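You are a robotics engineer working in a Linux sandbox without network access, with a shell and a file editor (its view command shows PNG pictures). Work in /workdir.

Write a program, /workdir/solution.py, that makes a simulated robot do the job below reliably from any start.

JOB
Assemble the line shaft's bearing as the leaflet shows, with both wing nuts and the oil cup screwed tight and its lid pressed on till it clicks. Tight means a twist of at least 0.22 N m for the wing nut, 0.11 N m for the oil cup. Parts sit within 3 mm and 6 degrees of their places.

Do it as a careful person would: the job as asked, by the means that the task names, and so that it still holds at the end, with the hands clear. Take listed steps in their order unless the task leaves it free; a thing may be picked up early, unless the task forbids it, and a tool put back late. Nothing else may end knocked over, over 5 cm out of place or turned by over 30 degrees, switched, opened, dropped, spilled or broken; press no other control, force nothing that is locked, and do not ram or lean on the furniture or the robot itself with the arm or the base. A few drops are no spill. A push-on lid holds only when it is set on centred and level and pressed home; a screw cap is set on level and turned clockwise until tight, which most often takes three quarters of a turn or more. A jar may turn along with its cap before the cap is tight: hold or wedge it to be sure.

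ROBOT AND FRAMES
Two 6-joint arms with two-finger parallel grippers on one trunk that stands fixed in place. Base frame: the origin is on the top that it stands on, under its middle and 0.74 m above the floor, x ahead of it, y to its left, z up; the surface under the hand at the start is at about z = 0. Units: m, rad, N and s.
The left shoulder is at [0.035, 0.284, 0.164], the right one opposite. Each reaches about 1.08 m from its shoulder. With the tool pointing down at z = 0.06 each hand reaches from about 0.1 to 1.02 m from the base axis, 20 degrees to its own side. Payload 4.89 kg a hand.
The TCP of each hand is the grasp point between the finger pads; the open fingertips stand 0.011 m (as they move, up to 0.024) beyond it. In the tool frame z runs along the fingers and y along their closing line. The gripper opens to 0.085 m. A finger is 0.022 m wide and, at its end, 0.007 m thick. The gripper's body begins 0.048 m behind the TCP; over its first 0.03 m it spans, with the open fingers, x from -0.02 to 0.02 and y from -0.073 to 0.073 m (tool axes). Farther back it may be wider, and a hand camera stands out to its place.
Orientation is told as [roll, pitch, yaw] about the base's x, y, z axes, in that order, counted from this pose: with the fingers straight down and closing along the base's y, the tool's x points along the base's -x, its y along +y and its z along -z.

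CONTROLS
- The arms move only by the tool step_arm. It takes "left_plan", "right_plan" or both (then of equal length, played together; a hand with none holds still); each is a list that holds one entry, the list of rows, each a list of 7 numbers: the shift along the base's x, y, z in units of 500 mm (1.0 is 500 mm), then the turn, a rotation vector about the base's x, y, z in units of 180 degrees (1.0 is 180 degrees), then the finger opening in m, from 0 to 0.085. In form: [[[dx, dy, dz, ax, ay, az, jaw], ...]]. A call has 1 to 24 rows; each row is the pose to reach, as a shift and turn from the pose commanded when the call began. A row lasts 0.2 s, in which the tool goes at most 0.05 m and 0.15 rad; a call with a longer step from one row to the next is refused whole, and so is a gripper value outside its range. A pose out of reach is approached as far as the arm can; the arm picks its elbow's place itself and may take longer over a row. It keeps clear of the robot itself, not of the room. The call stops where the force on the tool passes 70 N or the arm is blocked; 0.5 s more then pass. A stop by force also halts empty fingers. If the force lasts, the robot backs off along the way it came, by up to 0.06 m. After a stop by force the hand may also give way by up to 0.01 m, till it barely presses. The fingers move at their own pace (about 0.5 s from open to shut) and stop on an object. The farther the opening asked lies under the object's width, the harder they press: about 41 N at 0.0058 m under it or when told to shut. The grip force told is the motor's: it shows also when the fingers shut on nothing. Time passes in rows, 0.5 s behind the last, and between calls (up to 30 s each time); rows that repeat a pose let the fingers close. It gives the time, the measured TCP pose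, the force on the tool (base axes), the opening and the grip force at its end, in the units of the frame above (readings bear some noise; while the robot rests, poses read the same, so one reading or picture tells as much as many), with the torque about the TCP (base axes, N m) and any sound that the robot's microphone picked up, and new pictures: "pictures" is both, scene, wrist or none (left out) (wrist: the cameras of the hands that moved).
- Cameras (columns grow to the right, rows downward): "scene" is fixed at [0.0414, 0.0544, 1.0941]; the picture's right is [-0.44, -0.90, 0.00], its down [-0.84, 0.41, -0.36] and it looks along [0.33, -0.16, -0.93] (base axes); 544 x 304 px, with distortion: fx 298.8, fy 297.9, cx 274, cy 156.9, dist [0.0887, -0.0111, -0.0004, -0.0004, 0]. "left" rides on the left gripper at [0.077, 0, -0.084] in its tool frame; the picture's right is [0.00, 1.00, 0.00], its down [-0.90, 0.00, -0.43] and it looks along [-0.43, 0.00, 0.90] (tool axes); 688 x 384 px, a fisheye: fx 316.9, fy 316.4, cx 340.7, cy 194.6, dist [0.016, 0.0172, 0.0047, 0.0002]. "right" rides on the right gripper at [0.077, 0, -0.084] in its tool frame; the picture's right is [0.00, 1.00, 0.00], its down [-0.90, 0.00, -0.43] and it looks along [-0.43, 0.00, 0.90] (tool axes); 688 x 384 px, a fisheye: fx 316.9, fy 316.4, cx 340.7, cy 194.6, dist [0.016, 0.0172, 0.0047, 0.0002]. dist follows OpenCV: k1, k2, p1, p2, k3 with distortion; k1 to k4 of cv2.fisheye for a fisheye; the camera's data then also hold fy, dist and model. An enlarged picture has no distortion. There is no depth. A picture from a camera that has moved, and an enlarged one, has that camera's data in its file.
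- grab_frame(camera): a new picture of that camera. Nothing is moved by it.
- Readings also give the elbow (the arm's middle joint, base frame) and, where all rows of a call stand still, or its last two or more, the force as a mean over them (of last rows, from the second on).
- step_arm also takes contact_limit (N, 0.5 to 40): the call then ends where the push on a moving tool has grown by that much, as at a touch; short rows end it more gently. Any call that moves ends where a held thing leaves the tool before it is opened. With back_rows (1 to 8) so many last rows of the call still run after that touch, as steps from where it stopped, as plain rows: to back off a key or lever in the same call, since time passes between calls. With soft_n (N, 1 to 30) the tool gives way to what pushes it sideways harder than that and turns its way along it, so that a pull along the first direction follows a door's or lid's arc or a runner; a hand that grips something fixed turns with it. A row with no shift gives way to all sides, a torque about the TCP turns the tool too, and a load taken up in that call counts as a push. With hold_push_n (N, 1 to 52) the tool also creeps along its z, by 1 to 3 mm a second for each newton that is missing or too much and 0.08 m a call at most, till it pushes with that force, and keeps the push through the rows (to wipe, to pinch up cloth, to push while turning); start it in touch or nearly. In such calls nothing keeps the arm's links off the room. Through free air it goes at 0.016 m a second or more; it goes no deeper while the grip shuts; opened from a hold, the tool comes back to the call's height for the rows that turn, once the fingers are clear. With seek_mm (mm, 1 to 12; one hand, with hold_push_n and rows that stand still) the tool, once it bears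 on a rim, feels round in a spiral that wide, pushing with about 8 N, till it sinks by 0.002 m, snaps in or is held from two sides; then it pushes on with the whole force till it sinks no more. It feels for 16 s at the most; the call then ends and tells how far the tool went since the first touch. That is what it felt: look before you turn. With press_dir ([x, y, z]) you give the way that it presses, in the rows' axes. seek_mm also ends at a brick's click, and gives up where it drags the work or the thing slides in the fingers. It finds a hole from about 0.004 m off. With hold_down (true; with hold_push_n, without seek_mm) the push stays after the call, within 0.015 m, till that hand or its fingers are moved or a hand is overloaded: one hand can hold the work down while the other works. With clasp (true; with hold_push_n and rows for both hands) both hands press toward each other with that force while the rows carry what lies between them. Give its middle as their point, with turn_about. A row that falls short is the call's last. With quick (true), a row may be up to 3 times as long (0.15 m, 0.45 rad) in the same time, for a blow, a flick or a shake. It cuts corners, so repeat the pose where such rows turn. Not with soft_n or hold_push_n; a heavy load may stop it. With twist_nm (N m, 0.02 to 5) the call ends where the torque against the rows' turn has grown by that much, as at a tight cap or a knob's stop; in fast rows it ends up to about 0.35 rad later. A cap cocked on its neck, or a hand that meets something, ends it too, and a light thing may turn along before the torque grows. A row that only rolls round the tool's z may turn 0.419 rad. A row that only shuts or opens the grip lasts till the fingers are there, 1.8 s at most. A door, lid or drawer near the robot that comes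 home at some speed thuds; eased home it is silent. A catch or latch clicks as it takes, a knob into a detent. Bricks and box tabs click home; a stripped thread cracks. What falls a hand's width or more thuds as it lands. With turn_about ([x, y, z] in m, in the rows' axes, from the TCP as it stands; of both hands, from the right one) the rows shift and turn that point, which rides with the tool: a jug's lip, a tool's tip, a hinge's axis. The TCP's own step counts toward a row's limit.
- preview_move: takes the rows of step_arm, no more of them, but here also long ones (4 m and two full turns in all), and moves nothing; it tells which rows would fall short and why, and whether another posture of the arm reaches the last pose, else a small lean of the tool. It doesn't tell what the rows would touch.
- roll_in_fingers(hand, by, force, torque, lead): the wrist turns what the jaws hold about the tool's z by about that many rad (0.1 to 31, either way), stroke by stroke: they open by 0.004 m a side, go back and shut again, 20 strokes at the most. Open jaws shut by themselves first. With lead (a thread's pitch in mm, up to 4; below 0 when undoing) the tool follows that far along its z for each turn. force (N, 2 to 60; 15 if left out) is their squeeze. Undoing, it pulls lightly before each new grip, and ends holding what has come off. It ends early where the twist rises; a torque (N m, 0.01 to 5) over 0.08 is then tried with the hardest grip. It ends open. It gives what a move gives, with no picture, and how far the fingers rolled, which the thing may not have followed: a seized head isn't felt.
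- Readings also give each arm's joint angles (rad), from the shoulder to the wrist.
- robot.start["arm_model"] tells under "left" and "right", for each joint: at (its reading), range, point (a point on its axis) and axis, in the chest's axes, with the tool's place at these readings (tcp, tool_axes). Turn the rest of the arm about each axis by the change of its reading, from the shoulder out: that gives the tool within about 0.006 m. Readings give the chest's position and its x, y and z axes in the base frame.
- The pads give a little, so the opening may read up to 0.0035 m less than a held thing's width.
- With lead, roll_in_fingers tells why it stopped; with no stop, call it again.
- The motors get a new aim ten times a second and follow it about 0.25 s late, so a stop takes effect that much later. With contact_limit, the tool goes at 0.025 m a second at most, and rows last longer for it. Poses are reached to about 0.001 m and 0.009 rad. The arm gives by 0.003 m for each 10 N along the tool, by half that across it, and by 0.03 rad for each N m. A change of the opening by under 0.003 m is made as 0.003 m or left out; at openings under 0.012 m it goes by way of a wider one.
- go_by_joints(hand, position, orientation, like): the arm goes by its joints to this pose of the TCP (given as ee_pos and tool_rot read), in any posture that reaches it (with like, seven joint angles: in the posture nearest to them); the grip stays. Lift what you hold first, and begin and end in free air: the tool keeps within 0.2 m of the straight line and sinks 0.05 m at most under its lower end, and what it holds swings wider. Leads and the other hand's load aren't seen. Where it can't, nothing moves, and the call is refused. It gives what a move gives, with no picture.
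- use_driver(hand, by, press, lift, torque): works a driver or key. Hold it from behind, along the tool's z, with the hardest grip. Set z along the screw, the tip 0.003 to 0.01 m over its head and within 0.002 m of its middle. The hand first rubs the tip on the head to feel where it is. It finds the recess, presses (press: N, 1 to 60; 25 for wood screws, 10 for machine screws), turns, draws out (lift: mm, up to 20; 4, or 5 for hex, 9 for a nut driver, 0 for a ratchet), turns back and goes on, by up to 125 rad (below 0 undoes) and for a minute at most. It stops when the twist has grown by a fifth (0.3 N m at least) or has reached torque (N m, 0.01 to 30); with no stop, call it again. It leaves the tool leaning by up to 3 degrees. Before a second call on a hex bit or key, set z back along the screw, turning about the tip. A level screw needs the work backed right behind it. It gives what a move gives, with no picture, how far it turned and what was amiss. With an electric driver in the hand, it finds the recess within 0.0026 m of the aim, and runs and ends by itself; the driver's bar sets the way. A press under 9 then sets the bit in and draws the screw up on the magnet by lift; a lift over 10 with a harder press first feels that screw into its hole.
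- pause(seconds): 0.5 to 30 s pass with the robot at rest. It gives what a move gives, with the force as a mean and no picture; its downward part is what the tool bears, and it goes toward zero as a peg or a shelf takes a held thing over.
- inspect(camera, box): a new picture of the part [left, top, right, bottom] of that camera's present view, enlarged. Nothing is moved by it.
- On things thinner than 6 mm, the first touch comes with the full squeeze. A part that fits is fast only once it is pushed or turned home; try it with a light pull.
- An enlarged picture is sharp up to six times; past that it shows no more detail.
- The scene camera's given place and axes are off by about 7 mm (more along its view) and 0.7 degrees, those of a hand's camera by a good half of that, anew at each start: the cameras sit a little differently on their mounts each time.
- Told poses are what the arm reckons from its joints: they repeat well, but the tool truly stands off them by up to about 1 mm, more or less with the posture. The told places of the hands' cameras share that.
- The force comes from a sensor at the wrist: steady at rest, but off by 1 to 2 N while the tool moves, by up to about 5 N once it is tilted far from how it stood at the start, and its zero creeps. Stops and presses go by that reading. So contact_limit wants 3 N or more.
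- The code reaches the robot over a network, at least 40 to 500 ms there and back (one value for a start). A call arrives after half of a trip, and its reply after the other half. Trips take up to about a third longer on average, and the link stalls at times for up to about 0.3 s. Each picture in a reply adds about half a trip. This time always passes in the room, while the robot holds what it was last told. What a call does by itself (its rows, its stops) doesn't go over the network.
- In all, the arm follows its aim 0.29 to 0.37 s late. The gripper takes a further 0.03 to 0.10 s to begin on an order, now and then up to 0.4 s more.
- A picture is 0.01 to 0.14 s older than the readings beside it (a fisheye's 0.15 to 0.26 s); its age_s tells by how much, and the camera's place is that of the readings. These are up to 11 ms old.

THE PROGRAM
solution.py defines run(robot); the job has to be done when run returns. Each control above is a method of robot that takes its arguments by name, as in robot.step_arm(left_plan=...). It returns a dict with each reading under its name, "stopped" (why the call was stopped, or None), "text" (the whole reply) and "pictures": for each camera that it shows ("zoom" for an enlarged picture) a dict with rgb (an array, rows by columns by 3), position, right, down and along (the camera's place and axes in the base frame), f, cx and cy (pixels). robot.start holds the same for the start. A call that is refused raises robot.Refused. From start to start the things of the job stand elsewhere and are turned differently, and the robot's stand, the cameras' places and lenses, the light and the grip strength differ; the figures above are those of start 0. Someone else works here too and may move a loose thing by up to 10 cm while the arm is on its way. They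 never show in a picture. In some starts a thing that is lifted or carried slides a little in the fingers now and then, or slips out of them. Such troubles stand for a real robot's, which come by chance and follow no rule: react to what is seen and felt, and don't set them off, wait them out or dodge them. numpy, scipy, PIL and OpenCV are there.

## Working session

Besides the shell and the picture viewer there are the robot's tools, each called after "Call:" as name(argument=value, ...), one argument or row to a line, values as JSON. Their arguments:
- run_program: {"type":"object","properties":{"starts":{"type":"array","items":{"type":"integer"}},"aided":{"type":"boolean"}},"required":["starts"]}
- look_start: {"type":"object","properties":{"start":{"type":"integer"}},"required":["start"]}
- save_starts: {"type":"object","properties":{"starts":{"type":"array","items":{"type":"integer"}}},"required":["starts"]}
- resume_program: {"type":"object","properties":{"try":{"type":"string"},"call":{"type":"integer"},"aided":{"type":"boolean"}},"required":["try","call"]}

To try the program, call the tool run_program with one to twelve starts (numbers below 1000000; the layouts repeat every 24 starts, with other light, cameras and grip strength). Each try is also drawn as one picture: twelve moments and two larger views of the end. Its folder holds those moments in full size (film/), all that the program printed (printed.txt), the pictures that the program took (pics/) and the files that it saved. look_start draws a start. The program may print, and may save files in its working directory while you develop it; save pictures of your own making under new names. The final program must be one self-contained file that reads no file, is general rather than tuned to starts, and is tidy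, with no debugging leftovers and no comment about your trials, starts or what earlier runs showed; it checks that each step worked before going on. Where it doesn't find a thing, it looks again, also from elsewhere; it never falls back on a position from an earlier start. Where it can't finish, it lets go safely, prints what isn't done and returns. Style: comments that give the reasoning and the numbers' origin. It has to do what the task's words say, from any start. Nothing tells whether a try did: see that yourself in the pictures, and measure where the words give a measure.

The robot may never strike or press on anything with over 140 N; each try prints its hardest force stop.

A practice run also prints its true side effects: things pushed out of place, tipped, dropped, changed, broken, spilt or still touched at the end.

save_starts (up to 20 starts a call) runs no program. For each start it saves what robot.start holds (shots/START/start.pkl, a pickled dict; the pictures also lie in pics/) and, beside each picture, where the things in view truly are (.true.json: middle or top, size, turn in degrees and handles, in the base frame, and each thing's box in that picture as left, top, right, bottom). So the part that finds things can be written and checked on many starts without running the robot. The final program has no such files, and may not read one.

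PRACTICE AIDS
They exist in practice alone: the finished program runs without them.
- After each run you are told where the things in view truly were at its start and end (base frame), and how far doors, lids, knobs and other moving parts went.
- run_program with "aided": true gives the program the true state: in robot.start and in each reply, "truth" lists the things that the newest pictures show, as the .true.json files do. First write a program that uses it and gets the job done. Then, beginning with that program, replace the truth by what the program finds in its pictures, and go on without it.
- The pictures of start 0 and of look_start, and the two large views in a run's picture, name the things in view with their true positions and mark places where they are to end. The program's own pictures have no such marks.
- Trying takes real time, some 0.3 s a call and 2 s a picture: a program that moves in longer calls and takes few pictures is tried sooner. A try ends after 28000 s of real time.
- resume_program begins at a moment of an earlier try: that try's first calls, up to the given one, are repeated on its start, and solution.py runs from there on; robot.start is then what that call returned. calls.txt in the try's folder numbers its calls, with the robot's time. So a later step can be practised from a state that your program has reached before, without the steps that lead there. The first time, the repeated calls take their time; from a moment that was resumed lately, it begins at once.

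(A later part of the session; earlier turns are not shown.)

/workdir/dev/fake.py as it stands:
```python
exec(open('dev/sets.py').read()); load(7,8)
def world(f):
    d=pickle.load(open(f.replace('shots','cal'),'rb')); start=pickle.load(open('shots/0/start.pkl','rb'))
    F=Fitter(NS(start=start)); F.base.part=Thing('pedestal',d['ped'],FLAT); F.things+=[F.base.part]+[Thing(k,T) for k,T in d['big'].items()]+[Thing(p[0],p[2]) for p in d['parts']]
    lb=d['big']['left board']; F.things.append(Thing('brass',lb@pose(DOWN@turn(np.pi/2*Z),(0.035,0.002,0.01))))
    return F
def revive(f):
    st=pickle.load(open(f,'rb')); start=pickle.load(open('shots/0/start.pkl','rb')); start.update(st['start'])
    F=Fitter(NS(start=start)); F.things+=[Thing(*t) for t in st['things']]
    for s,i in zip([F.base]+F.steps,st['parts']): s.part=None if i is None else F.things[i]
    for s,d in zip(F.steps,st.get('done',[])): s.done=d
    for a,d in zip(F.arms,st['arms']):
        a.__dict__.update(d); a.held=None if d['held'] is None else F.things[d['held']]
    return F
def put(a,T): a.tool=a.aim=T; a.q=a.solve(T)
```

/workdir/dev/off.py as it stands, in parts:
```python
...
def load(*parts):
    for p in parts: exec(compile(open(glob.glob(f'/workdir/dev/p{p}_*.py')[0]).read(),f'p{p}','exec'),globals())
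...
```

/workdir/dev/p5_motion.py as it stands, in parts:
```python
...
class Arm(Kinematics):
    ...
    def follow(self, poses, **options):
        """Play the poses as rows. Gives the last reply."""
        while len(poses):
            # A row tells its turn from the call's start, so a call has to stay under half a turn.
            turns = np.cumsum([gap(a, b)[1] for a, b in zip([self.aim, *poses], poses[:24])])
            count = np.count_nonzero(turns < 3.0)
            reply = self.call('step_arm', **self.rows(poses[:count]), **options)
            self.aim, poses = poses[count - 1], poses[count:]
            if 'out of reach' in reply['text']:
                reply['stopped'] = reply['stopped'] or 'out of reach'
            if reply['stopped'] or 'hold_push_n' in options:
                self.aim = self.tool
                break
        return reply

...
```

```bash
cd /workdir; sed -n '/line up 1 0.74 0.83/,$p' runs/023_start101/log.txt | grep -v inspect | cut -c1-260 | sed 's/step_arm //' | awk 'NR<62 || NR>88'
```

```text
#    line up 1 0.74 0.83 0.6 8
881 t1457.8 left_plan=1 | [ 0.2618 -0.0679  0.1624] F[ 0.1 -0.5 -1.8] M[0.05 0.   0.  ] w0.0291 g20.4
882 t1459.4 left_plan=4 contact_limit=6 | [ 0.2608 -0.0675  0.1575] F[-0.3  0.5 -0.1] M[-0.01 -0.03  0.02] w0.0288 g20.3 ["stopped in row 4 (left hand): the force on the tool changed by as much as was asked; the commanded pose now lies on the row's li
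#    lower 0 0.2 [-0.3  0.5 -0.1]
883 t1462.9 right_plan=13 | [ 0.33   -0.4998  0.3308] F[ 1.   0.2 -0.1] M[-0.01  0.16 -0.01] w0.0853 g0.1
884 t1463.8 left_plan=1 | [ 0.2608 -0.0675  0.1575] F[ 0.1  0.3 -0.3] M[-0.03 -0.02  0.02] w0.0288 g20.4
885 t1467.5 left_plan=15 twist_nm=0.11 | [ 0.2604 -0.0687  0.1569] F[3.4 4.9 2.2] M[ 0.13 -0.09  0.02] w0.0285 g20.9
886 t1468.3 left_plan=1 twist_nm=0.11 | [ 0.2602 -0.0686  0.1569] F[ 3.9  4.3 -0.1] M[ 0.15 -0.05  0.03] w0.0285 g21.1
887 t1469.8 left_plan=6 contact_limit=3 | [ 0.2603 -0.0686  0.1569] F[ 0.7  3.2 -0.1] M[0.   0.02 0.01] w0.0285 g20.9 ["stopped in row 4 (left hand): the force on the tool changed by as much as was asked; the commanded pose now lies on the row's line,
#    pulled 0.0
888 t1471.1 left_plan=2 | [ 0.2588 -0.07    0.1568] F[ 0.4  0.1 -0.4] M[-0.01  0.05  0.01] w0.036 g0.1
889 t1472.7 left_plan=5 | [ 0.2583 -0.0705  0.2075] F[ 0.  -0.1 -1. ] M[ 0.01 -0.01  0.  ] w0.036 g0.0
# # checkpoint started8 at call 889, t 1473, real 1356
890 t1478.3 left_plan=24 | [ 0.2583 -0.0695  0.1858] F[ 0.2 -0.2 -0.4] M[0.04 0.03 0.  ] w0.04 g0.0
891 t1479.2 left_plan=1 | [ 0.2583 -0.0697  0.1847] F[ 0.  -0.4 -0.4] M[ 0.06 -0.02  0.01] w0.04 g0.1
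892 t1481.1 left_plan=6 | [ 0.2576 -0.0694  0.1594] F[ 0.  -0.3 -0.5] M[0.04 0.   0.01] w0.04 g0.0
893 t1482.2 pause seconds=0.5 | [ 0.2576 -0.0694  0.1597] F[-0.2 -0.4 -0.5] M[ 0.06 -0.03  0.01] w0.04 g0.1 | [ 0.3301 -0.4997  0.3307] F[ 0.9 -0.4 -0.1] M[0.07 0.14 0.01] w0.0853 g0.0
894 t1483.4 left_plan=2 | [ 0.2596 -0.0704  0.1607] F[ 6.2 -3.  -0.2] M[ 0.   -0.02  0.01] w0.0291 g20.7
895 t1489.1 left_plan=15 twist_nm=0.08 | [ 0.2607 -0.0673  0.1596] F[10.   6.6  1.2] M[ 0.27 -0.11  0.03] w0.0285 g20.7
896 t1490.0 left_plan=1 twist_nm=0.08 | [ 0.2608 -0.0675  0.1596] F[10.   6.4 -0.5] M[ 0.1  -0.29  0.03] w0.0285 g20.8
897 t1491.7 left_plan=2 | [ 0.2609 -0.0675  0.1596] F[-0.1 -0.2 -0.7] M[ 0.02 -0.01  0.  ] w0.04 g0.0
898 t1493.8 left_plan=7 | [ 0.2576 -0.0697  0.1594] F[-0.1 -0.3 -0.8] M[ 0.03  0.01 -0.01] w0.04 g0.2
899 t1494.6 left_plan=1 | [ 0.2576 -0.0698  0.1594] F[ 0.3 -0.5 -0.9] M[0.06 0.04 0.  ] w0.04 g0.1
900 t1495.7 pause seconds=0.5 | [ 0.2576 -0.0698  0.1594] F[ 0.3 -0.5 -0.9] M[0.06 0.04 0.01] w0.04 g0.1 | [ 0.3301 -0.4997  0.3307] F[ 0.8 -0.2  0. ] M[0.03 0.14 0.01] w0.0853 g0.1
901 t1497.0 left_plan=2 | [ 0.2595 -0.0704  0.16  ] F[ 5.3 -2.3 -0.8] M[-0.03 -0.08 -0.01] w0.0285 g20.6
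902 t1503.4 left_plan=15 twist_nm=0.08 | [ 0.2606 -0.0676  0.1588] F[9.4 8.8 1.5] M[ 0.2  -0.21  0.04] w0.0285 g21.0
903 t1504.3 left_plan=1 twist_nm=0.08 | [ 0.2605 -0.0678  0.1587] F[10.3  5.9 -0.7] M[ 0.12 -0.2   0.04] w0.0285 g21.0
904 t1506.0 left_plan=2 | [ 0.2606 -0.0677  0.1587] F[ 0.2 -0.4 -0.8] M[0.05 0.02 0.01] w0.04 g0.0
905 t1508.1 left_plan=7 | [ 0.258  -0.0697  0.1582] F[ 0.4 -0.2 -1. ] M[0.04 0.06 0.  ] w0.04 g0.0
906 t1509.0 left_plan=1 | [ 0.258  -0.0697  0.1583] F[-0.2  0.  -0.8] M[ 0.01 -0.05  0.  ] w0.04 g0.0
907 t1510.0 pause seconds=0.5 | [ 0.2581 -0.0697  0.1583] F[-0.2 -0.1 -0.8] M[ 0.01 -0.04  0.01] w0.04 g0.1 | [ 0.3301 -0.4997  0.3307] F[ 0.9 -0.1 -0.1] M[0.02 0.14 0.  ] w0.0853 g0.0
908 t1511.3 left_plan=2 | [ 0.2594 -0.0704  0.1588] F[ 3.9 -1.6 -0.4] M[-0.05 -0.14 -0.01] w0.0285 g20.6
909 t1517.0 left_plan=15 twist_nm=0.08 | [ 0.2608 -0.0666  0.1582] F[10.5 12.4  0.4] M[ 0.32 -0.22  0.05] w0.0285 g21.0
910 t1517.8 left_plan=1 twist_nm=0.08 | [ 0.261  -0.0667  0.1581] F[ 9.5 10.6  0.3] M[ 0.2  -0.09  0.03] w0.0285 g21.0
911 t1519.5 left_plan=2 | [ 0.2611 -0.0666  0.1581] F[ 0.2 -0.1 -0.6] M[0.01 0.02 0.  ] w0.04 g0.0
912 t1521.6 left_plan=7 | [ 0.2582 -0.0699  0.1577] F[-0.2  0.  -0.2] M[ 0.   -0.04  0.01] w0.04 g0.0
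913 t1522.5 left_plan=1 | [ 0.2583 -0.0699  0.1577] F[-0.2  0.  -0.7] M[ 0.   -0.05  0.01] w0.04 g0.1
914 t1523.6 pause seconds=0.5 | [ 0.2583 -0.0699  0.1577] F[-0.3 -0.1 -0.9] M[ 0.02 -0.07  0.  ] w0.04 g0.1 | [ 0.3301 -0.4997  0.3307] F[1.1 0.  0. ] M[0.02 0.18 0.01] w0.0853 g0.0
915 t1524.8 left_plan=2 | [ 0.2597 -0.0701  0.1582] F[ 3.7 -1.8 -0.2] M[ 0.02 -0.12 -0.04] w0.0285 g20.7
916 t1530.6 left_plan=15 twist_nm=0.08 | [ 0.2606 -0.0678  0.1572] F[10.9  5.5 -0.6] M[ 0.19 -0.14  0.03] w0.0285 g20.8
917 t1531.5 left_plan=1 twist_nm=0.08 | [ 0.2606 -0.0678  0.1572] F[10.8  6.2 -0.6] M[ 0.15 -0.14  0.02] w0.0285 g20.4
918 t1533.2 left_plan=2 | [ 0.2607 -0.0678  0.1571] F[-0.3  0.  -0.8] M[-0.01 -0.05  0.  ] w0.04 g0.0
919 t1535.3 left_plan=7 | [ 0.2581 -0.0699  0.1568] F[-0.2 -0.1 -0.3] M[ 0.01 -0.03  0.02] w0.04 g0.1
920 t1536.1 left_plan=1 | [ 0.2581 -0.0699  0.1567] F[ 0.2 -0.4 -0.9] M[0.05 0.03 0.  ] w0.04 g0.0
921 t1537.2 pause seconds=0.5 | [ 0.2581 -0.0699  0.1567] F[ 0.3 -0.4 -0.9] M[0.05 0.03 0.  ] w0.04 g0.0 | [ 0.3301 -0.4997  0.3307] F[ 1.1 -0.2  0.2] M[0.04 0.17 0.01] w0.0853 g0.1
922 t1538.9 left_plan=2 | [ 0.2595 -0.0705  0.1574] F[ 3.8 -1.5 -0.3] M[ 0.   -0.1  -0.02] w0.0285 g21.7
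923 t1544.1 left_plan=15 twist_nm=0.08 | [ 0.2604 -0.0662  0.1568] F[ 1.3 -1.  -0.8] M[ 0.09 -0.02 -0.06] w0.0285 g20.4 ['stopped in row 15 (left hand): the torque grew by the amount asked; the commanded pose is now the measured one']
924 t1545.5 left_plan=4 | [ 0.2604 -0.0662  0.1568] F[ 0.2 -0.4 -0.8] M[ 0.03 -0.05  0.09] w0.0285 g20.9
#      twist 0.09 0.0285
925 t1547.0 left_plan=4 | [ 0.2605 -0.0661  0.1568] F[ 0.2 -0.3 -0.6] M[ 0.04 -0.04  0.09] w0.0285 g21.0
#      twist 0.09 0.0285
926 t1548.5 left_plan=4 | [ 0.2606 -0.0661  0.1568] F[ 0.3 -0.2 -0.7] M[ 0.02 -0.03  0.11] w0.0285 g20.6
#      twist 0.11 0.0285
927 t1550.0 left_plan=4 | [ 0.2607 -0.0661  0.1568] F[ 0.4 -0.5 -0.4] M[ 0.07 -0.02  0.13] w0.0285 g20.4
#      twist 0.13 0.0285
928 t1551.4 left_plan=4 | [ 0.2608 -0.0661  0.1568] F[ 0.1 -0.2 -0.4] M[ 0.03 -0.06  0.14] w0.0285 g20.6
#      twist 0.14 0.0285
929 t1552.9 left_plan=4 | [ 0.2608 -0.0661  0.1568] F[ 0.3 -0.5 -0.7] M[ 0.04 -0.03  0.15] w0.0285 g21.1
#      twist 0.15 0.0285
930 t1554.4 left_plan=4 | [ 0.2609 -0.0661  0.1568] F[ 0.4 -0.3 -0.8] M[0.02 0.01 0.16] w0.0285 g21.0
#      twist 0.16 0.0285
953 t1598.2 pause seconds=1.0 | [0.3291 0.4999 0.3302] F[-0.2 -0.4 -1. ] M[ 0.06 -0.05  0.  ] w0.0853 g0.1 | [ 0.379  -0.2619  0.0966] F[0.8 0.1 0.3] M[-0.01  0.12  0.01] w0.0853 g0.0
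#    last look 0.88
955 t1599.9 right_plan=2 | [ 0.379  -0.2619  0.0966] F[0.9 0.  0. ] M[0.01 0.13 0.01] w0.026 g0.0
956 t1601.2 right_plan=3 | [ 0.3793 -0.262   0.0713] F[0.7 0.2 0.4] M[-0.02  0.1   0.  ] w0.026 g0.0
957 t1603.7 right_plan=9 contact_limit=6 | [ 0.3782 -0.2621  0.0469] F[0.6 0.3 0.3] M[-0.03  0.09  0.01] w0.026 g0.1
958 t1604.9 right_plan=2 | [ 0.3782 -0.2621  0.0469] F[0.5 0.1 0.5] M[0.   0.08 0.01] w0.0139 g21.4
959 t1606.0 pause seconds=0.5 | [0.3291 0.4999 0.3302] F[ 0.  -0.7 -0.9] M[ 0.1  -0.01 -0.01] w0.0853 g0.1 | [ 0.3782 -0.2621  0.0469] F[0.7 0.2 0.3] M[-0.01  0.1   0.01] w0.0139 g20.7
960 t1607.7 right_plan=5 | [ 0.3783 -0.2623  0.086 ] F[ 0.4 -0.1 -0.4] M[0.02 0.07 0.01] w0.0139 g21.0
961 t1613.4 right_plan=24 | [ 0.351  -0.1682  0.1491] F[ 1.1 -0.1 -0.2] M[0.03 0.16 0.  ] w0.0139 g21.3
962 t1618.9 right_plan=24 | [ 0.2783 -0.0824  0.2228] F[ 1.   0.  -0.3] M[0.03 0.15 0.02] w0.0139 g20.9
963 t1620.7 right_plan=6 | [ 0.2591 -0.0678  0.1992] F[1.3 0.2 0.2] M[-0.02  0.17  0.02] w0.0139 g21.5
964 t1624.4 left_plan=13 | [0.2979 0.0782 0.2134] F[ 0.   0.  -0.5] M[-0.07 -0.02 -0.03] w0.0853 g0.2
965 t1626.0 pause seconds=1.0 | [0.2981 0.0782 0.2134] F[ 0.  -0.1 -0.4] M[-0.05 -0.03 -0.04] w0.0853 g0.1 | [ 0.2591 -0.0685  0.1988] F[ 1.2 -0.1 -0.1] M[0.03 0.18 0.01] w0.0139 g20.9
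#    line up 0 0.67 0.81 7.1 1
968 t1627.3 right_plan=1 | [ 0.2612 -0.0669  0.192 ] F[ 0.4 -0.3 -0.1] M[0.06 0.06 0.01] w0.0139 g20.2
969 t1628.9 pause seconds=1.0 | [0.2981 0.0782 0.2134] F[ 0.  -0.2 -0.4] M[-0.04 -0.02 -0.04] w0.0853 g0.1 | [ 0.2611 -0.0669  0.1921] F[ 0.8 -0.2 -0.1] M[0.03 0.11 0.01] w0.0139 g20.8
#    line up 1 0.69 0.79 0.3 9
972 t1630.2 right_plan=1 | [ 0.2612 -0.0671  0.1919] F[ 0.4  0.1 -0.2] M[-0.01  0.07  0.02] w0.0139 g20.7
973 t1631.9 right_plan=5 contact_limit=6 | [ 0.2606 -0.067   0.1832] F[ 0.6 -0.2  0. ] M[0.01 0.06 0.02] w0.0139 g20.1
#    lower 0 -0.8 [ 0.6 -0.2  0. ]
974 t1633.1 right_plan=2 | [ 0.2606 -0.067   0.1831] F[0.3 0.1 0.3] M[-0.01  0.06  0.02] w0.0195 g0.1
975 t1634.8 right_plan=5 | [ 0.2601 -0.0674  0.2328] F[ 0.5 -0.2 -0.4] M[ 0.02  0.09 -0.01] w0.0201 g0.1
976 t1636.4 right_plan=4 | [ 0.2593 -0.0678  0.2088] F[0.8 0.3 0. ] M[-0.04  0.13  0.01] w0.0 g16.9
977 t1639.2 right_plan=10 contact_limit=5 | [ 0.2592 -0.0675  0.191 ] F[0.9 0.  1.5] M[-0.02  0.15  0.01] w0.0 g10.9 ["stopped in row 10 (right hand): the force on the tool changed by as much as was asked; the commanded pose now lies on the row's line
978 t1641.9 right_plan=10 hold_push_n=15 | [ 0.2593 -0.0679  0.1901] F[-1.6 -1.9 14.1] M[-0.12  0.2   0.01] w0.0 g11.1 ['heard: snap']
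979 t1644.5 right_plan=10 hold_push_n=25 | [ 0.2593 -0.0679  0.19  ] F[-3.7 -4.1 24.3] M[-0.14  0.22  0.01] w0.0 g11.3
980 t1647.2 right_plan=10 hold_push_n=35 | [ 0.2592 -0.0679  0.19  ] F[-5.7 -6.  34.7] M[-0.18  0.24  0.01] w0.0 g11.3
981 t1648.9 right_plan=5 | [ 0.2586 -0.0684  0.2271] F[ 0.9 -0.2 -1. ] M[0.05 0.15 0.  ] w0.0 g16.8
982 t1652.2 left_plan=13 | [0.3288 0.5004 0.3302] F[ 0.1 -0.2 -0.8] M[ 0.05 -0.02  0.01] w0.0853 g0.1
983 t1653.8 right_plan=4 | [ 0.2455 -0.0764  0.2707] F[ 1.2 -0.2  0.2] M[0.04 0.2  0.06] w0.0853 g0.1
984 t1655.3 pause seconds=1.0 | [0.3288 0.5002 0.3301] F[ 0.1 -0.3 -0.8] M[ 0.06 -0.01 -0.01] w0.0853 g0.0 | [ 0.2455 -0.0765  0.2707] F[ 1.2 -0.1  0.2] M[0.03 0.19 0.04] w0.0853 g0.1
985 t1656.2 right_plan=1 | [ 0.2454 -0.0758  0.2842] F[1.2 0.3 0.7] M[-0.04  0.19  0.02] w0.0853 g0.0
986 t1657.8 pause seconds=1.0 | [0.3288 0.5003 0.33  ] F[-0.2 -0.3 -0.7] M[ 0.05 -0.05  0.  ] w0.0853 g0.1 | [ 0.2454 -0.0758  0.284 ] F[1.3 0.  0.3] M[0.02 0.19 0.04] w0.0853 g0.1
988 t1660.9 right_plan=11 | [ 0.2592 -0.0844  0.2846] F[ 1.2 -0.1 -0.2] M[0.02 0.18 0.06] w0.0853 g0.0
989 t1662.6 pause seconds=1.0 | [0.3289 0.5003 0.33  ] F[-0.1 -0.4 -0.7] M[ 0.08 -0.04  0.  ] w0.0853 g0.1 | [ 0.2591 -0.0844  0.2841] F[ 1.5  0.  -0.1] M[0.01 0.22 0.08] w0.0853 g0.0
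#    verify 0.82 0.81 [-0.1 -0.1  0.9] 0.016
#     true-est [1.6 0.1 1.2] tilt 0 yaw 101.0
# # checkpoint 9 at call 990, t 1663, real 1571
991 t1666.6 right_plan=15 | [ 0.3292 -0.5     0.3306] F[ 0.8  0.5 -0.2] M[-0.06  0.12  0.  ] w0.0853 g0.1
# real 1576 sim 1666.6 pictures 127
```

```bash
cd /workdir; cat runs/023_start1*/log.txt | grep -o "\[['\"].*" | sed 's/row [0-9]*/row N/g; s/left\|right/H/g; s/-\?[0-9]\+\.[0-9]*/#/g' | cut -c1-420 | sort | uniq -c | sort -rn | grep -v "out of reach" | head -30; for r in 101 103 106 110; do echo == $r; grep -n "heard" runs/023_start$r/log.txt | cut -c1-200; done
```

```text
    121 ["stopped in row N (H hand): the force on the tool changed by as much as was asked; the commanded pose now lies on the row's line, as far along as the tool got"]
     13 ['stopped in row N (H hand): the torque grew by the amount asked; the commanded pose is now the measured one']
     10 ['stopped in row N (H hand): the held thing H the tool; the commanded pose is now the measured one']
      4 ['heard: snap']
      1 ['heard: thud', 'stopped in row N (H hand): the held thing H the tool; the commanded pose is now the measured one']
== 101
1138:978 t1641.9 step_arm right_plan=10 hold_push_n=15 | [ 0.2593 -0.0679  0.1901] F[-1.6 -1.9 14.1] M[-0.12  0.2   0.01] w0.0 g11.1 ['heard: snap']
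== 103
1239:1068 t2007.7 step_arm right_plan=10 hold_push_n=15 | [0.2341 0.0957 0.1893] F[-2.  -4.6 16.3] M[0.06 0.06 0.02] w0.0 g23.9 ['heard: snap']
== 106
1127:971 t2034.3 step_arm right_plan=10 hold_push_n=15 | [ 0.1994 -0.0013  0.1897] F[-2.9 -2.5 16.1] M[-0.2  -0.03 -0.01] w0.0 g14.2 ['heard: snap']
== 110
1065:918 t1810.8 step_arm right_plan=6 | [0.3072 0.1797 0.1642] F[ 3.  -1.2  0.5] M[0.08 0.33 0.41] w0.0157 g0.2 ['heard: thud', 'stopped in row 6 (right hand): the held thing left the tool; the comma
1298:1113 t2212.2 step_arm right_plan=10 hold_push_n=15 | [0.2302 0.0061 0.1899] F[ 0.  -1.2 13.6] M[-0.2   0.27 -0.01] w0.0 g34.9 ['heard: snap']
```

```bash
cd /workdir; for r in 101 103 106 110; do echo == $r; grep -v "twist\|checkpoint\|line up [0-9] \|glance\|last look" runs/023_start$r/printed.txt | sed -n '9,/^first wing nut: the first/p' | grep -v found | cut -c1-150; done
```

```text
== 101
   examine brass 0.014 0.75 [0.1868 0.2992 0.0123] 0.0
   plan left 2.8 0.0518 0.003 None
   lower 0 8.6 [ 0.2 -0.8 -2. ]
   lower 1 0.2 [-1.5 -0.7  1.9]
   verify 0.83 0.83 [-0.1 -0.2  0. ] 0.002
    true-est [ 0.3  0.7 -0.3] tilt 0 yaw -177.0
shaft
   examine shaft 0.014 0.67 [0.3962 0.2754 0.0236] 81.0
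   plan left 1.2 0.025 0.006 None
   lower 0 -0.9 [ 0.1 -0.1 -5.2]
   verify 0.73 0.77 [-0.  -0.3  0.2] 0.004
    true-est [-0.1 -0.1 -0.4] tilt 3 yaw 3.0
upper half brass
   examine brass 0.014 0.8 [0.3244 0.1752 0.0221] 180.0
   plan left 2.6 0.038 0.003 None
   lower 0 0.4 [0.4 1.4 2.7]
   verify 0.77 0.77 [-0.2  0.5  0.8] 0.004
    true-est [-0.2  0.5 -0.2] tilt 180 yaw -177.0
first spacer
   examine spacer 0.014 0.82 [0.3031 0.0799 0.0177] 0.0
   plan left 1.0 0.026000000000000002 0.006 None
   lower 0 0.2 [-0.4  0.7  2.4]
   verify 0.82 0.71 [-0.3  0.6  1.4] 0.004
    true-est [-0.4  0.5 -0.3] tilt 0 yaw 61.0
second spacer
   examine spacer 0.014 0.82 [0.2218 0.0952 0.0178] 0.0
   plan left 1.0 0.026000000000000002 0.006 None
   lower 0 0.2 [-0.4  1.4  3.6]
   verify 0.8 0.72 [0.3 0.4 1.1] 0.013
    true-est [ 0.3  0.2 -0.6] tilt 0 yaw 128.0
yoke
   examine yoke 0.014 0.8 [ 0.2213 -0.3781  0.0285] 0.0
   plan right 1.4 0.027 0.006 None
   lower 0 0.2 [-0.6  0.5 -3.6]
   verify 0.85 0.7 [ 0.8  0.4 -0.2] 0.004
    true-est [1.5 0.5 0. ] tilt 0 yaw 3.0
first wing nut
   examine nut 0.014 0.82 [ 0.291  -0.4915  0.0073] 112.0
   plan right 2.5 0.0438 0.003 0.0185
   hand over 0.8 [ 1. 17.] 9.7
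   hand over 0.79 [ 1. 21.] 9.7
   lower 0 -0.8 [-0.6  1.3 -0.8]
   pulled 0.0
first wing nut: the first wing nut does not get tight
== 103
   examine brass 0.014 0.78 [0.4425 0.3598 0.0176] 12.0
   plan left 1.3 0.0518 0.003 None
   lower 0 0.6 [ 0.5 -0.9 -1.9]
   verify 0.85 0.81 [-0.2  0.1 -0. ] 0.004
    true-est [ 1.  -0.1  0.1] tilt 0 yaw -164.0
shaft
   examine shaft 0.014 0.69 [0.242  0.2858 0.0278] 90.0
   plan left 1.3 0.025 0.006 None
   lower 0 -0.8 [ 0.3 -0.4 -4.8]
   verify 0.74 0.77 [-0.  0.  0.] 0.003
    true-est [ 1.1 -0.2 -0.1] tilt 9 yaw -163.0
upper half brass
   examine brass 0.014 0.83 [0.3644 0.3372 0.0225] 179.0
   plan left 2.2 0.038 0.003 None
   lower 0 1.0 [ 0.5 -0.6 -1.6]
   verify 0.84 0.8 [ 0.4 -0.5  0.4] 0.006
    true-est [ 1.2 -0.1  0.2] tilt 180 yaw 16.0
first spacer
   examine spacer 0.014 0.84 [0.3057 0.3604 0.0171] 0.0
   plan left 2.0 0.026000000000000002 0.006 None
   lower 0 0.5 [ 1.1 -1.   0.7]
   verify 0.79 0.72 [-0.1 -0.3  1.5] 0.018
    true-est [ 1.  -0.2  0.2] tilt 0 yaw -101.0
second spacer
   examine spacer 0.014 0.81 [0.1052 0.26   0.0066] 0.0
   plan left 2.3 0.026000000000000002 0.006 None
   lower 0 0.7 [1.  0.1 1.4]
   verify 0.79 0.7 [-0.1 -0.2  0.8] 0.009
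    true-est [ 0.6 -1.3  0.2] tilt 0 yaw -117.0
yoke
   examine yoke 0.014 0.78 [ 0.2359 -0.1389  0.0266] 6.0
   plan right 0.4 0.027 0.006 None
   lower 0 0.1 [ 0.2 -2.  -3.6]
   verify 0.82 0.65 [ 0.5  0.6 -0.7] 0.005
    true-est [ 0.9 -0.1  0.5] tilt 0 yaw 16.0
first wing nut
   examine nut 0.014 0.86 [ 0.3907 -0.1577  0.0192] 96.0
first wing nut: the nut lay where it could not be taken for mounting
   examine nut 0.014 0.82 [ 0.4066 -0.3291  0.0099] 93.0
first wing nut: the nut lay where it could not be taken for mounting
   examine nut 0.014 0.84 [ 0.3038 -0.1779  0.0168] 112.0
   plan right 1.6 0.0438 0.003 0.0185
   hand over 0.76 [ 1. 50.] 10.0
   hand over 0.74 [ 1. 23.] 10.3
   lower 0 -0.3 [0.9 0.5 0.4]
   pulled 0.0
first wing nut: the first wing nut does not get tight
== 106
   examine brass 0.014 0.83 [0.3398 0.3828 0.0187] 10.0
   plan left 0.7 0.0518 0.003 None
   lower 0 0.2 [-0.7 -0.2 -1.8]
   verify 0.85 0.8 [-0.2 -0.   0.6] 0.008
    true-est [-1.   0.1  0.1] tilt 0 yaw -13.0
shaft
   examine shaft 0.014 0.69 [0.2343 0.1711 0.0226] 81.0
   plan left 1.2 0.025 0.006 None
   lower 0 -1.2 [-0.5 -0.7 -3.9]
   verify 0.72 0.76 [-0.1  0.   0. ] 0.0
    true-est [-0.6  0.  -0.1] tilt 117 yaw -13.0
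upper half brass
   examine brass 0.014 0.79 [0.3153 0.2873 0.0226] 180.0
   plan left 2.1 0.038 0.003 None
   lower 0 0.8 [ 0.  -0.2 -2.1]
   verify 0.81 0.76 [ 0.3 -0.1  1. ] 0.016
    true-est [0.4 0.1 0.3] tilt 179 yaw -13.0
first spacer
   examine spacer 0.014 0.82 [0.2274 0.3899 0.0165] 1.0
   plan left 2.8 0.026000000000000002 0.006 None
   lower 0 0.3 [-0.4 -0.7  3.8]
   verify 0.83 0.72 [-0.   0.2  1.4] 0.009
    true-est [-0.3 -0.7  0.1] tilt 0 yaw 108.0
second spacer
   examine spacer 0.014 0.81 [0.1589 0.2918 0.0061] 0.0
   plan left 2.4 0.026000000000000002 0.003 None
   lower 0 0.7 [ 0.6 -0.3  3.2]
   verify 0.81 0.72 [0.  0.5 0.9] 0.011
    true-est [-0.5  0.3  0. ] tilt 0 yaw 137.0
yoke
   examine yoke 0.014 0.8 [ 0.2217 -0.3633  0.0283] 0.0
   plan right 0.9 0.027 0.006 None
   lower 0 -0.2 [-1.3  0.1 -2.7]
   verify 0.84 0.7 [-0.2 -0.  -0. ] 0.006
    true-est [ 0.2 -0.2  0.3] tilt 0 yaw 167.0
first wing nut
   examine nut 0.014 0.86 [ 0.2789 -0.2122  0.0169] 112.0
   plan right 1.9 0.0438 0.003 0.0185
   hand over 0.77 [ 1. 18.] 10.3
   hand over 0.78 [ 1. 16.] 10.4
   lower 0 -0.4 [ 0.5 -0.5  2. ]
   pulled 0.0
first wing nut: the first wing nut does not get tight
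== 110
   examine brass 0.014 0.78 [0.3758 0.4187 0.0156] 45.0
   plan left 1.1 0.0518 0.003 None
   lower 0 0.2 [-1.  -0.4  3.1]
   verify 0.8 0.8 [-0.4 -0.5  1. ] 0.007
    true-est [-0.7 -1.8  0.4] tilt 0 yaw 156.0
shaft
   examine shaft 0.014 0.69 [0.216  0.1244 0.0173] 90.0
   plan left 1.2 0.025 0.006 None
   lower 0 -1.3 [-0.2 -0.5 -5.3]
   verify 0.75 0.76 [-0.4 -0.3 -0.1] 0.002
    true-est [-0.4 -1.   0.2] tilt 165 yaw -24.0
upper half brass
   examine brass 0.014 0.8 [0.3655 0.2884 0.0228] 179.0
   plan left 2.2 0.038 0.003 None
   lower 0 0.6 [-0.9  0.1  2.6]
   verify 0.82 0.79 [-0.3 -0.   0.1] 0.006
    true-est [-0.5 -1.1  0.2] tilt 180 yaw -24.0
first spacer
   examine spacer 0.014 0.84 [0.4497 0.3603 0.0069] 0.0
   plan left 1.0 0.026000000000000002 0.006 None
   lower 0 0.6 [-0.8  0.3  3.3]
   verify 0.79 0.73 [-0.2 -0.2  1.1] 0.01
    true-est [-0.3 -2.2  0.4] tilt 0 yaw 148.0
second spacer
   examine spacer 0.014 0.85 [0.3119 0.4043 0.0128] 33.0
   plan left 1.4 0.026000000000000002 0.006 None
   lower 0 0.4 [0.1 0.1 0. ]
   verify 0.81 0.69 [0.3 0.5 1.7] 0.01
    true-est [ 0.1 -1.3  0.5] tilt 0 yaw 96.0
yoke
   examine yoke 0.014 0.72 [ 0.2921 -0.1882  0.0275] 0.0
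   plan right 0.4 0.027 0.006 None
   lower 0 0.5 [ 1.2  1.  -4.5]
   verify 0.83 0.68 [ 0.3  0.5 -0.1] 0.004
    true-est [-0.3  0.2  0.6] tilt 0 yaw 156.0
first wing nut
   examine nut 0.014 0.81 [ 0.4292 -0.1348  0.0093] 94.0
first wing nut: the nut lay where it could not be taken for mounting
   examine nut 0.014 0.85 [ 0.2959 -0.2416  0.0169] 112.0
   plan right 1.6 0.0438 0.003 0.0185
   hand over 0.74 [ 1. 15.] 10.1
   hand over 0.76 [ 1. 24.] 10.0
   lower 0 -0.1 [ 0.1 -0.2 -0.5]
   pulled 0.0
first wing nut: the first wing nut does not get tight
```

```bash
cd /workdir; for r in 101 103 106 110; do echo == $r; grep -B3 -A2 "held thing" runs/023_start$r/log.txt | sed 's/step_arm //; s/stopped in row//' | cut -c1-170 | head -32; done | head -90; sed -n '1050,1068p' runs/023_start110/log.txt | cut -c1-170
```

```text
== 101
#      twist 0.28 0.0264
547 t940.2 right_plan=4 | [ 0.1988 -0.0719  0.1287] F[ 1.4 -0.2  0.5] M[0.02 0.16 0.36] w0.0267 g5.5
#      twist 0.34 0.0267
548 t942.2 right_plan=4 | [ 0.199  -0.0718  0.1288] F[0.7 0.3 0. ] M[-0.07  0.09  0.11] w0.0257 g3.1 [' 4 (right hand): the held thing left the tool; the commanded pose i
#      twist 0.09 0.0257
549 t943.7 right_plan=4 | [ 0.1989 -0.0718  0.1287] F[1.7 0.9 0.4] M[-0.13  0.21  0.31] w0.0267 g4.8
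#      twist 0.29 0.0267
550 t945.4 right_plan=4 | [ 0.1988 -0.0719  0.1287] F[ 1.  -0.4  0.4] M[-0.04  0.12  0.7 ] w0.0264 g20.1
#      twist 0.68 0.0264
551 t946.7 right_plan=3 | [ 0.1987 -0.0719  0.1289] F[0.4 0.  0. ] M[0.   0.07 0.01] w0.0236 g0.1 [' 3 (right hand): the held thing left the tool; the commanded pose is n
552 t947.5 right_plan=1 | [ 0.1987 -0.0719  0.1553] F[ 0.6  0.4 -0.3] M[-0.05  0.08  0.  ] w0.0236 g0.1
553 t949.3 right_plan=5 | [ 0.1855 -0.079   0.2321] F[1.2 0.6 0.4] M[-0.07  0.19  0.02] w0.0853 g0.0
--
#      twist 0.43 0.0279
823 t1362.9 right_plan=4 | [ 0.3205 -0.0645  0.1293] F[ 1.3 -0.9  0.9] M[0.06 0.12 0.68] w0.0257 g19.4
#      twist 0.67 0.0257
824 t1364.2 right_plan=3 | [ 0.3205 -0.0644  0.1294] F[0.9 0.  0.3] M[0.01 0.13 0.  ] w0.0264 g0.1 [' 3 (right hand): the held thing left the tool; the commanded pose is 
825 t1365.0 right_plan=1 | [ 0.32   -0.0645  0.1559] F[ 0.7  0.2 -0.4] M[-0.01  0.1   0.01] w0.0236 g0.1
826 t1367.0 right_plan=6 | [ 0.3029 -0.0643  0.2328] F[0.8 0.3 0.6] M[-0.01  0.14  0.01] w0.0853 g0.0
== 103
#      twist 0.11 0.0254
613 t1184.3 left_plan=4 | [0.178  0.0793 0.1291] F[ 1.9 -0.9  0.7] M[-0.03  0.18  0.64] w0.0261 g19.0
#      twist 0.65 0.0261
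614 t1185.7 left_plan=3 | [0.1777 0.0796 0.1291] F[2.7 0.5 0.2] M[-0.07  0.34 -0.02] w0.0242 g0.1 [' 3 (left hand): the held thing left the tool; the commanded pose is no
615 t1186.8 left_plan=1 | [0.1772 0.0803 0.1545] F[ 2.1 -0.2  0.1] M[ 0.04  0.26 -0.03] w0.0242 g0.0
616 t1188.6 left_plan=4 | [0.161  0.0784 0.2314] F[1.5 0.3 0.7] M[-0.02  0.21 -0.06] w0.0846 g0.1
--
#      twist 0.34 0.0254
909 t1698.2 left_plan=4 | [0.2928 0.1138 0.1278] F[2.3 0.2 1.5] M[-0.04  0.32  0.65] w0.0261 g19.6
#      twist 0.66 0.0261
910 t1699.7 left_plan=3 | [0.2923 0.1135 0.1279] F[ 1.3 -0.8  1. ] M[0.13 0.16 0.01] w0.0238 g0.2 [' 3 (left hand): the held thing left the tool; the commanded pose is no
911 t1700.8 left_plan=1 | [0.2921 0.1136 0.1543] F[ 2.5 -0.3  1. ] M[ 0.03  0.35 -0.04] w0.0238 g0.0
912 t1702.9 left_plan=6 | [0.2749 0.1142 0.2315] F[1.6 0.1 0.4] M[-0.01  0.23 -0.07] w0.085 g0.0
== 106
#      twist 0.08 0.0252
839 t1756.2 right_plan=4 | [0.141  0.0123 0.1278] F[-0.7  0.4  1.2] M[-0.11 -0.1   0.59] w0.0257 g18.1
#      twist 0.59 0.0257
840 t1757.8 right_plan=3 | [0.141  0.0124 0.1279] F[-1.1  0.7  0.7] M[-0.08 -0.13 -0.01] w0.0235 g0.0 [' 3 (right hand): the held thing left the tool; the commanded pose 
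841 t1759.1 right_plan=1 | [0.141  0.0126 0.1542] F[-0.8  0.5 -0.2] M[-0.07 -0.09 -0.03] w0.0235 g0.0
842 t1762.1 right_plan=9 | [ 0.1329 -0.0017  0.2318] F[-1.2  0.6  2.1] M[-0.15 -0.1  -0.09] w0.0852 g0.1
== 110
#      twist 0.04 0.0245
572 t1160.8 left_plan=4 | [ 0.2839 -0.018   0.1254] F[ 0.4 -0.9 -0.9] M[-0.07  0.03  0.17] w0.0256 g4.2
#      twist 0.21 0.0256
573 t1162.3 left_plan=3 | [ 0.2839 -0.0177  0.1251] F[ 0.   0.2 -1.3] M[-0.02  0.01 -0.02] w0.0236 g0.0 [' 3 (left hand): the held thing left the tool; the commanded pose
574 t1163.5 left_plan=1 | [ 0.2837 -0.0176  0.1507] F[-0.4 -0.1 -1.3] M[ 0.02 -0.03 -0.03] w0.0236 g0.0
# first wing nut: the first wing nut does not get tight
--
#      twist 0.4 0.0236
583 t1180.0 left_plan=4 | [ 0.285  -0.0177  0.1315] F[ 0.2  0.4 -1.1] M[ 0.07 -0.13  0.66] w0.0248 g12.8
#      twist 0.67 0.0248
584 t1181.5 left_plan=3 | [ 0.2849 -0.0178  0.1315] F[-0.3  0.2 -1. ] M[-0.01 -0.02 -0.04] w0.0239 g0.0 [' 3 (left hand): the held thing left the tool; the commanded pose
585 t1182.8 left_plan=1 | [ 0.2848 -0.0176  0.1572] F[-0.4 -0.3 -1.5] M[ 0.05 -0.02 -0.04] w0.0239 g0.0
586 t1184.4 left_plan=3 | [ 0.2684 -0.0175  0.2319] F[ 0.1  1.5 -2. ] M[-0.2  -0.05 -0.15] w0.0851 g0.0
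--
605 t1223.8 right_plan=2 | [ 0.237  -0.2837  0.0836] F[1.2 1.7 1.6] M[-0.1   0.08 -0.03] w0.0232 g0.0
606 t1225.4 right_plan=3 | [ 0.228  -0.2926  0.0621] F[1.  1.5 2.4] M[-0.02  0.02 -0.02] w0.0232 g0.1
607 t1228.1 right_plan=9 contact_limit=6 | [ 0.2198 -0.3006  0.0396] F[1.6 1.3 1.8] M[-0.02  0.13 -0.07] w0.0232 g0.0
608 t1230.0 right_plan=2 | [ 0.2224 -0.2997  0.0443] F[2.8 1.1 2.7] M[ 0.01  0.19 -0.11] w0.0 g32.9 [' 2 (right hand): the held thing left the tool; the commanded pose is
609 t1231.3 pause seconds=0.5 | [0.3303 0.5    0.3298] F[ 0.2  0.  -1.6] M[ 0.02  0.04 -0.05] w0.0851 g0.1 | [ 0.2221 -0.2998  0.0443] F[2.2 1.3 2.6] M[-0.01  0.12 -0.08]
610 t1232.9 right_plan=2 | [ 0.2221 -0.2998  0.0442] F[2.1 0.5 1.7] M[ 0.06  0.18 -0.14] w0.0229 g0.1
--
#      twist 0.23 0.0256
889 t1744.6 left_plan=4 | [0.1746 0.0303 0.1253] F[ 0.2  0.6 -1.4] M[-0.17  0.08  0.54] w0.0259 g16.6
#      twist 0.57 0.0259
890 t1746.1 left_plan=3 | [0.1746 0.0303 0.1253] F[-0.1  0.7 -1.3] M[-0.1  -0.03 -0.03] w0.0239 g0.0 [' 3 (left hand): the held thing left the tool; the commanded pose is
891 t1747.3 left_plan=1 | [0.1745 0.0302 0.151 ] F[-0.1  0.8 -1.3] M[-0.08 -0.02 -0.06] w0.0239 g0.1
892 t1749.2 left_plan=4 | [0.1591 0.0301 0.2315] F[ 0.2  1.6 -2.3] M[-0.23 -0.06 -0.15] w0.0851 g0.0
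--
915 t1800.3 pause seconds=0.5 | [0.3302 0.4995 0.33  ] F[-0.4  0.  -1.7] M[ 0.01 -0.05 -0.03] w0.0851 g0.0 | [ 0.4218 -0.4185  0.0305] F[1.3 1.4 1.5] M[-0.1   0.15 -0.05]
916 t1802.5 right_plan=6 | [ 0.4215 -0.4186  0.0707] F[ 1.5  1.  -0.2] M[-0.09  0.21 -0.09] w0.0301 g44.5
917 t1808.6 right_plan=24 | [0.4639 0.054  0.2157] F[ 1.9 -1.1 -0.7] M[0.1  0.23 0.27] w0.0301 g44.9
918 t1810.8 right_plan=6 | [0.3072 0.1797 0.1642] F[ 3.  -1.2  0.5] M[0.08 0.33 0.41] w0.0157 g0.2 ['heard: thud', ' 6 (right hand): the held thing left the tool; the com
906 t1778.2 pause seconds=1.0 | [0.3302 0.4995 0.33  ] F[-0.3  0.  -1.8] M[ 0.01 -0.06 -0.04] w0.0851 g0.0 | [ 0.4686 -0.3889  0.1296] F[0.8 1.5 0.6] M[-0.16  0.12 -0.02]
907 inspect right
#    examine cup 0.014 0.82 [ 0.4212 -0.4141  0.0136] 90.0
#    plan right 0.5 0.0298 0.003 0.0298
908 t1789.1 step_arm right_plan=19 | [ 0.4284 -0.407   0.0777] F[1.6 0.7 1.4] M[-0.02  0.21 -0.08] w0.0851 g0.1
909 t1790.9 pause seconds=1.0 | [0.3302 0.4995 0.33  ] F[-0.3  0.1 -1.6] M[ 0.   -0.06 -0.03] w0.0851 g0.1 | [ 0.4284 -0.4069  0.0777] F[1.8 0.4 1.1] M[ 0.02  0.25 -0.09]
910 inspect right
#    last look 0.86
911 t1793.1 step_arm right_plan=2 | [ 0.4284 -0.407   0.0777] F[1.5 0.5 1.6] M[ 0.03  0.19 -0.08] w0.0356 g0.1
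912 t1794.7 step_arm right_plan=3 | [ 0.4252 -0.4134  0.0549] F[0.8 1.4 0.7] M[-0.15  0.11 -0.02] w0.0356 g0.0
913 t1797.4 step_arm right_plan=9 contact_limit=6 | [ 0.4218 -0.4186  0.0305] F[1.2 0.9 1.3] M[-0.06  0.14 -0.06] w0.0356 g0.1
914 t1799.0 step_arm right_plan=2 | [ 0.4218 -0.4185  0.0305] F[1.5 1.5 1.3] M[-0.11  0.18 -0.05] w0.0301 g45.2
915 t1800.3 pause seconds=0.5 | [0.3302 0.4995 0.33  ] F[-0.4  0.  -1.7] M[ 0.01 -0.05 -0.03] w0.0851 g0.0 | [ 0.4218 -0.4185  0.0305] F[1.3 1.4 1.5] M[-0.1   0.15 -0.05]
916 t1802.5 step_arm right_plan=6 | [ 0.4215 -0.4186  0.0707] F[ 1.5  1.  -0.2] M[-0.09  0.21 -0.09] w0.0301 g44.5
917 t1808.6 step_arm right_plan=24 | [0.4639 0.054  0.2157] F[ 1.9 -1.1 -0.7] M[0.1  0.23 0.27] w0.0301 g44.9
918 t1810.8 step_arm right_plan=6 | [0.3072 0.1797 0.1642] F[ 3.  -1.2  0.5] M[0.08 0.33 0.41] w0.0157 g0.2 ['heard: thud', 'stopped in row 6 (right hand): the held thing
# oil cup: the cup has slipped out
919 t1816.7 step_arm right_plan=24 | [ 0.3507 -0.4971  0.3259] F[1.5 0.4 0.4] M[-0.03  0.23 -0.04] w0.0157 g0.1
920 t1817.9 step_arm right_plan=1 | [ 0.3306 -0.4996  0.33  ] F[1.5 0.3 2. ] M[-0.02  0.23 -0.02] w0.0157 g0.2
```

```bash
cd /workdir; cat dev/sets.py dev/off.py | head -60; cat tmp/pics.py; python - <<'E'
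import pickle,numpy as np
for r in (101,103,106,110):
    s=pickle.load(open(f'runs/023_start{r}/shots.pkl','rb'))
    t=s[-1]['truth']
    print(r,[(x['name'][:12],round(x['centre'][2],4),np.round(x['size'],4).tolist() if r==101 else '') for x in t])
E
```

```text
exec(open('dev/off.py').read()); load(1,2,3,4,5,6)
KIND={'half brass':'brass','collared shaft':'shaft','boxwood spacer':'spacer','iron yoke':'yoke','wing nut':'nut','oil cup':'cup','oil cup lid':'lid'}
RUNS=sorted(glob.glob('runs/009_*/shots.pkl')+glob.glob('runs/010_*/shots.pkl'))
def dataset(f,cal=True):
    S=pickle.load(open(f,'rb')); V,arms=mkviews(S)
    for v,z in zip(V,S): v.truth=z['truth'] or []
    c=f.replace('shots','cal')
    if cal and os.path.exists(c):
        d=pickle.load(open(c,'rb'))
        for h in arms: arms[h].mount=d[h]
    return V,arms
def truth_of(views,name,near=None):
    c=[t for v in views for t in v.truth if t['name']==name]
    if near is not None: c.sort(key=lambda t:np.linalg.norm(np.subtract(t['centre'],near)))
    return c[0] if c else None
# offline helpers: load the program's parts and recorded pictures
import pickle, glob, time, sys, os, json
from types import SimpleNamespace as NS
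def load(*parts):
    for p in parts: exec(compile(open(glob.glob(f'/workdir/dev/p{p}_*.py')[0]).read(),f'p{p}','exec'),globals())
def mkviews(S):
    for z in S:
        if z['rgb'].ndim<3: z['rgb']=cv2.imdecode(z['rgb'],1)
    arms={h:NS(name=h,mount=np.eye(4),tool=shift([0,0,5.]),width=0.085) for h in('left','right')}
    far=NS(tool=shift([0,0,5.]),width=0.085); V=[]
    for z in S:
        a=arms[z['hand']]; a.tool=z['tool']; a.width=z.get('width',0.085); a.other=NS(tool=z.get('otool',far.tool),width=z.get('owidth',0.085))
        v=View(z,a); v.tag=z.get('tag'); V.append(v)
    return V,arms
def overlay(v,things,size=None,crop=True,off=None,gamma=0.7,others=()):
    im=np.uint8(255*(v.rgb[:,:,::-1]/255.)**gamma).copy(); allp=[]
    for t in things:
        e=Edges(v,t.shape,t.T,others,most=1500); 
        if len(e.points): allp.append(v.project(apply(t.T,e.points)+(0 if off is None else off)))
    P=np.concatenate(allp) if allp else np.array([[0,0],[687,687.]])
    c=(P.min(0)+P.max(0))/2; h=(P.max(0)-P.min(0)).max()*0.6+5
    if not crop: c=np.array([344,344.]); h=344
    size=size or 688; k=size/2/h
    im=cv2.warpAffine(im,np.array([[k,0,size/2-k*c[0]],[0,k,size/2-k*c[1]]]),(size,size),flags=cv2.INTER_LINEAR)
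    for p in (P-c)*k+size/2: cv2.circle(im,(int(p[0]*16),int(p[1]*16)),10,(255,255,0),-1,cv2.LINE_AA,4)
    return im
def sheet(ims,cols,name='tmp/v.png'):
    ims=list(ims)
    while len(ims)%cols: ims.append(ims[0]*0)
    cv2.imwrite(name,np.vstack([np.hstack(ims[i:i+cols]) for i in range(0,len(ims),cols)]))
exec(open('dev/fake.py').read())
# pics.py run first last [cols size]: the program's pictures with what it believed drawn in
S=pickle.load(open(f'runs/{sys.argv[1]}/shots.pkl','rb')); S=[z for z in S if int(sys.argv[2])<=z['n']<=int(sys.argv[3])]
V,arms=mkviews(S); size=int(sys.argv[5]) if len(sys.argv)>5 else 420; ims=[]
for v,z in zip(V,S):
    im=cv2.resize(np.uint8(255*(v.rgb[:,:,::-1]/255.)**0.7),(size,size),interpolation=cv2.INTER_AREA)
    cv2.putText(im,f"{z['n']} {z['hand']}",(4,16),0,0.55,(0,255,255),2); ims.append(im)
sheet(ims,int(sys.argv[4]) if len(sys.argv)>4 else 3)
101 [('bearing pede', 0.05, [0.24, 0.13, 0.1]), ('half brass', 0.053, [0.05, 0.052, 0.025]), ('half brass', 0.078, [0.05, 0.052, 0.025]), ('collared sha', 0.065, [0.036, 0.11, 0.036]), ('boxwood spac', 0.072, [0.024, 0.024, 0.012]), ('boxwood spac', 0.072, [0.024, 0.024, 0.012]), ('iron yoke', 0.097, [0.15, 0.04, 0.039]), ('wing nut', 0.102, [0.044, 0.018, 0.025]), ('wing nut', 0.102, [0.044, 0.018, 0.025]), ('oil cup', 0.13, [0.03, 0.03, 0.038]), ('oil cup lid', 0.155, [0.032, 0.032, 0.023]), ('bearing leaf', 0.133, [0.42, 0.193, 0.265]), ('left bearing', 0.015, [0.22, 0.2, 0.029]), ('right bearin', 0.01, [0.22, 0.2, 0.019])]
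103 [('bearing pede', 0.05, ''), ('half brass', 0.053, ''), ('half brass', 0.078, ''), ('collared sha', 0.065, ''), ('boxwood spac', 0.072, ''), ('boxwood spac', 0.072, ''), ('iron yoke', 0.097, ''), ('wing nut', 0.102, ''), ('wing nut', 0.102, ''), ('oil cup', 0.13, ''), ('oil cup lid', 0.155, ''), ('left bearing', 0.015, ''), ('bearing leaf', 0.133, ''), ('right bearin', 0.01, '')]
106 [('bearing pede', 0.05, ''), ('half brass', 0.053, ''), ('half brass', 0.078, ''), ('collared sha', 0.065, ''), ('boxwood spac', 0.072, ''), ('boxwood spac', 0.072, ''), ('iron yoke', 0.097, ''), ('wing nut', 0.102, ''), ('wing nut', 0.102, ''), ('oil cup', 0.13, ''), ('oil cup lid', 0.155, ''), ('right bearin', 0.01, ''), ('bearing leaf', 0.133, ''), ('left bearing', 0.015, '')]
110 [('bearing pede', 0.05, ''), ('half brass', 0.053, ''), ('half brass', 0.078, ''), ('collared sha', 0.065, ''), ('boxwood spac', 0.072, ''), ('boxwood spac', 0.072, ''), ('iron yoke', 0.097, ''), ('wing nut', 0.102, ''), ('wing nut', 0.102, ''), ('oil cup', 0.13, ''), ('oil cup lid', 0.155, ''), ('right bearin', 0.01, ''), ('left bearing', 0.015, ''), ('bearing leaf', 0.133, '')]
```

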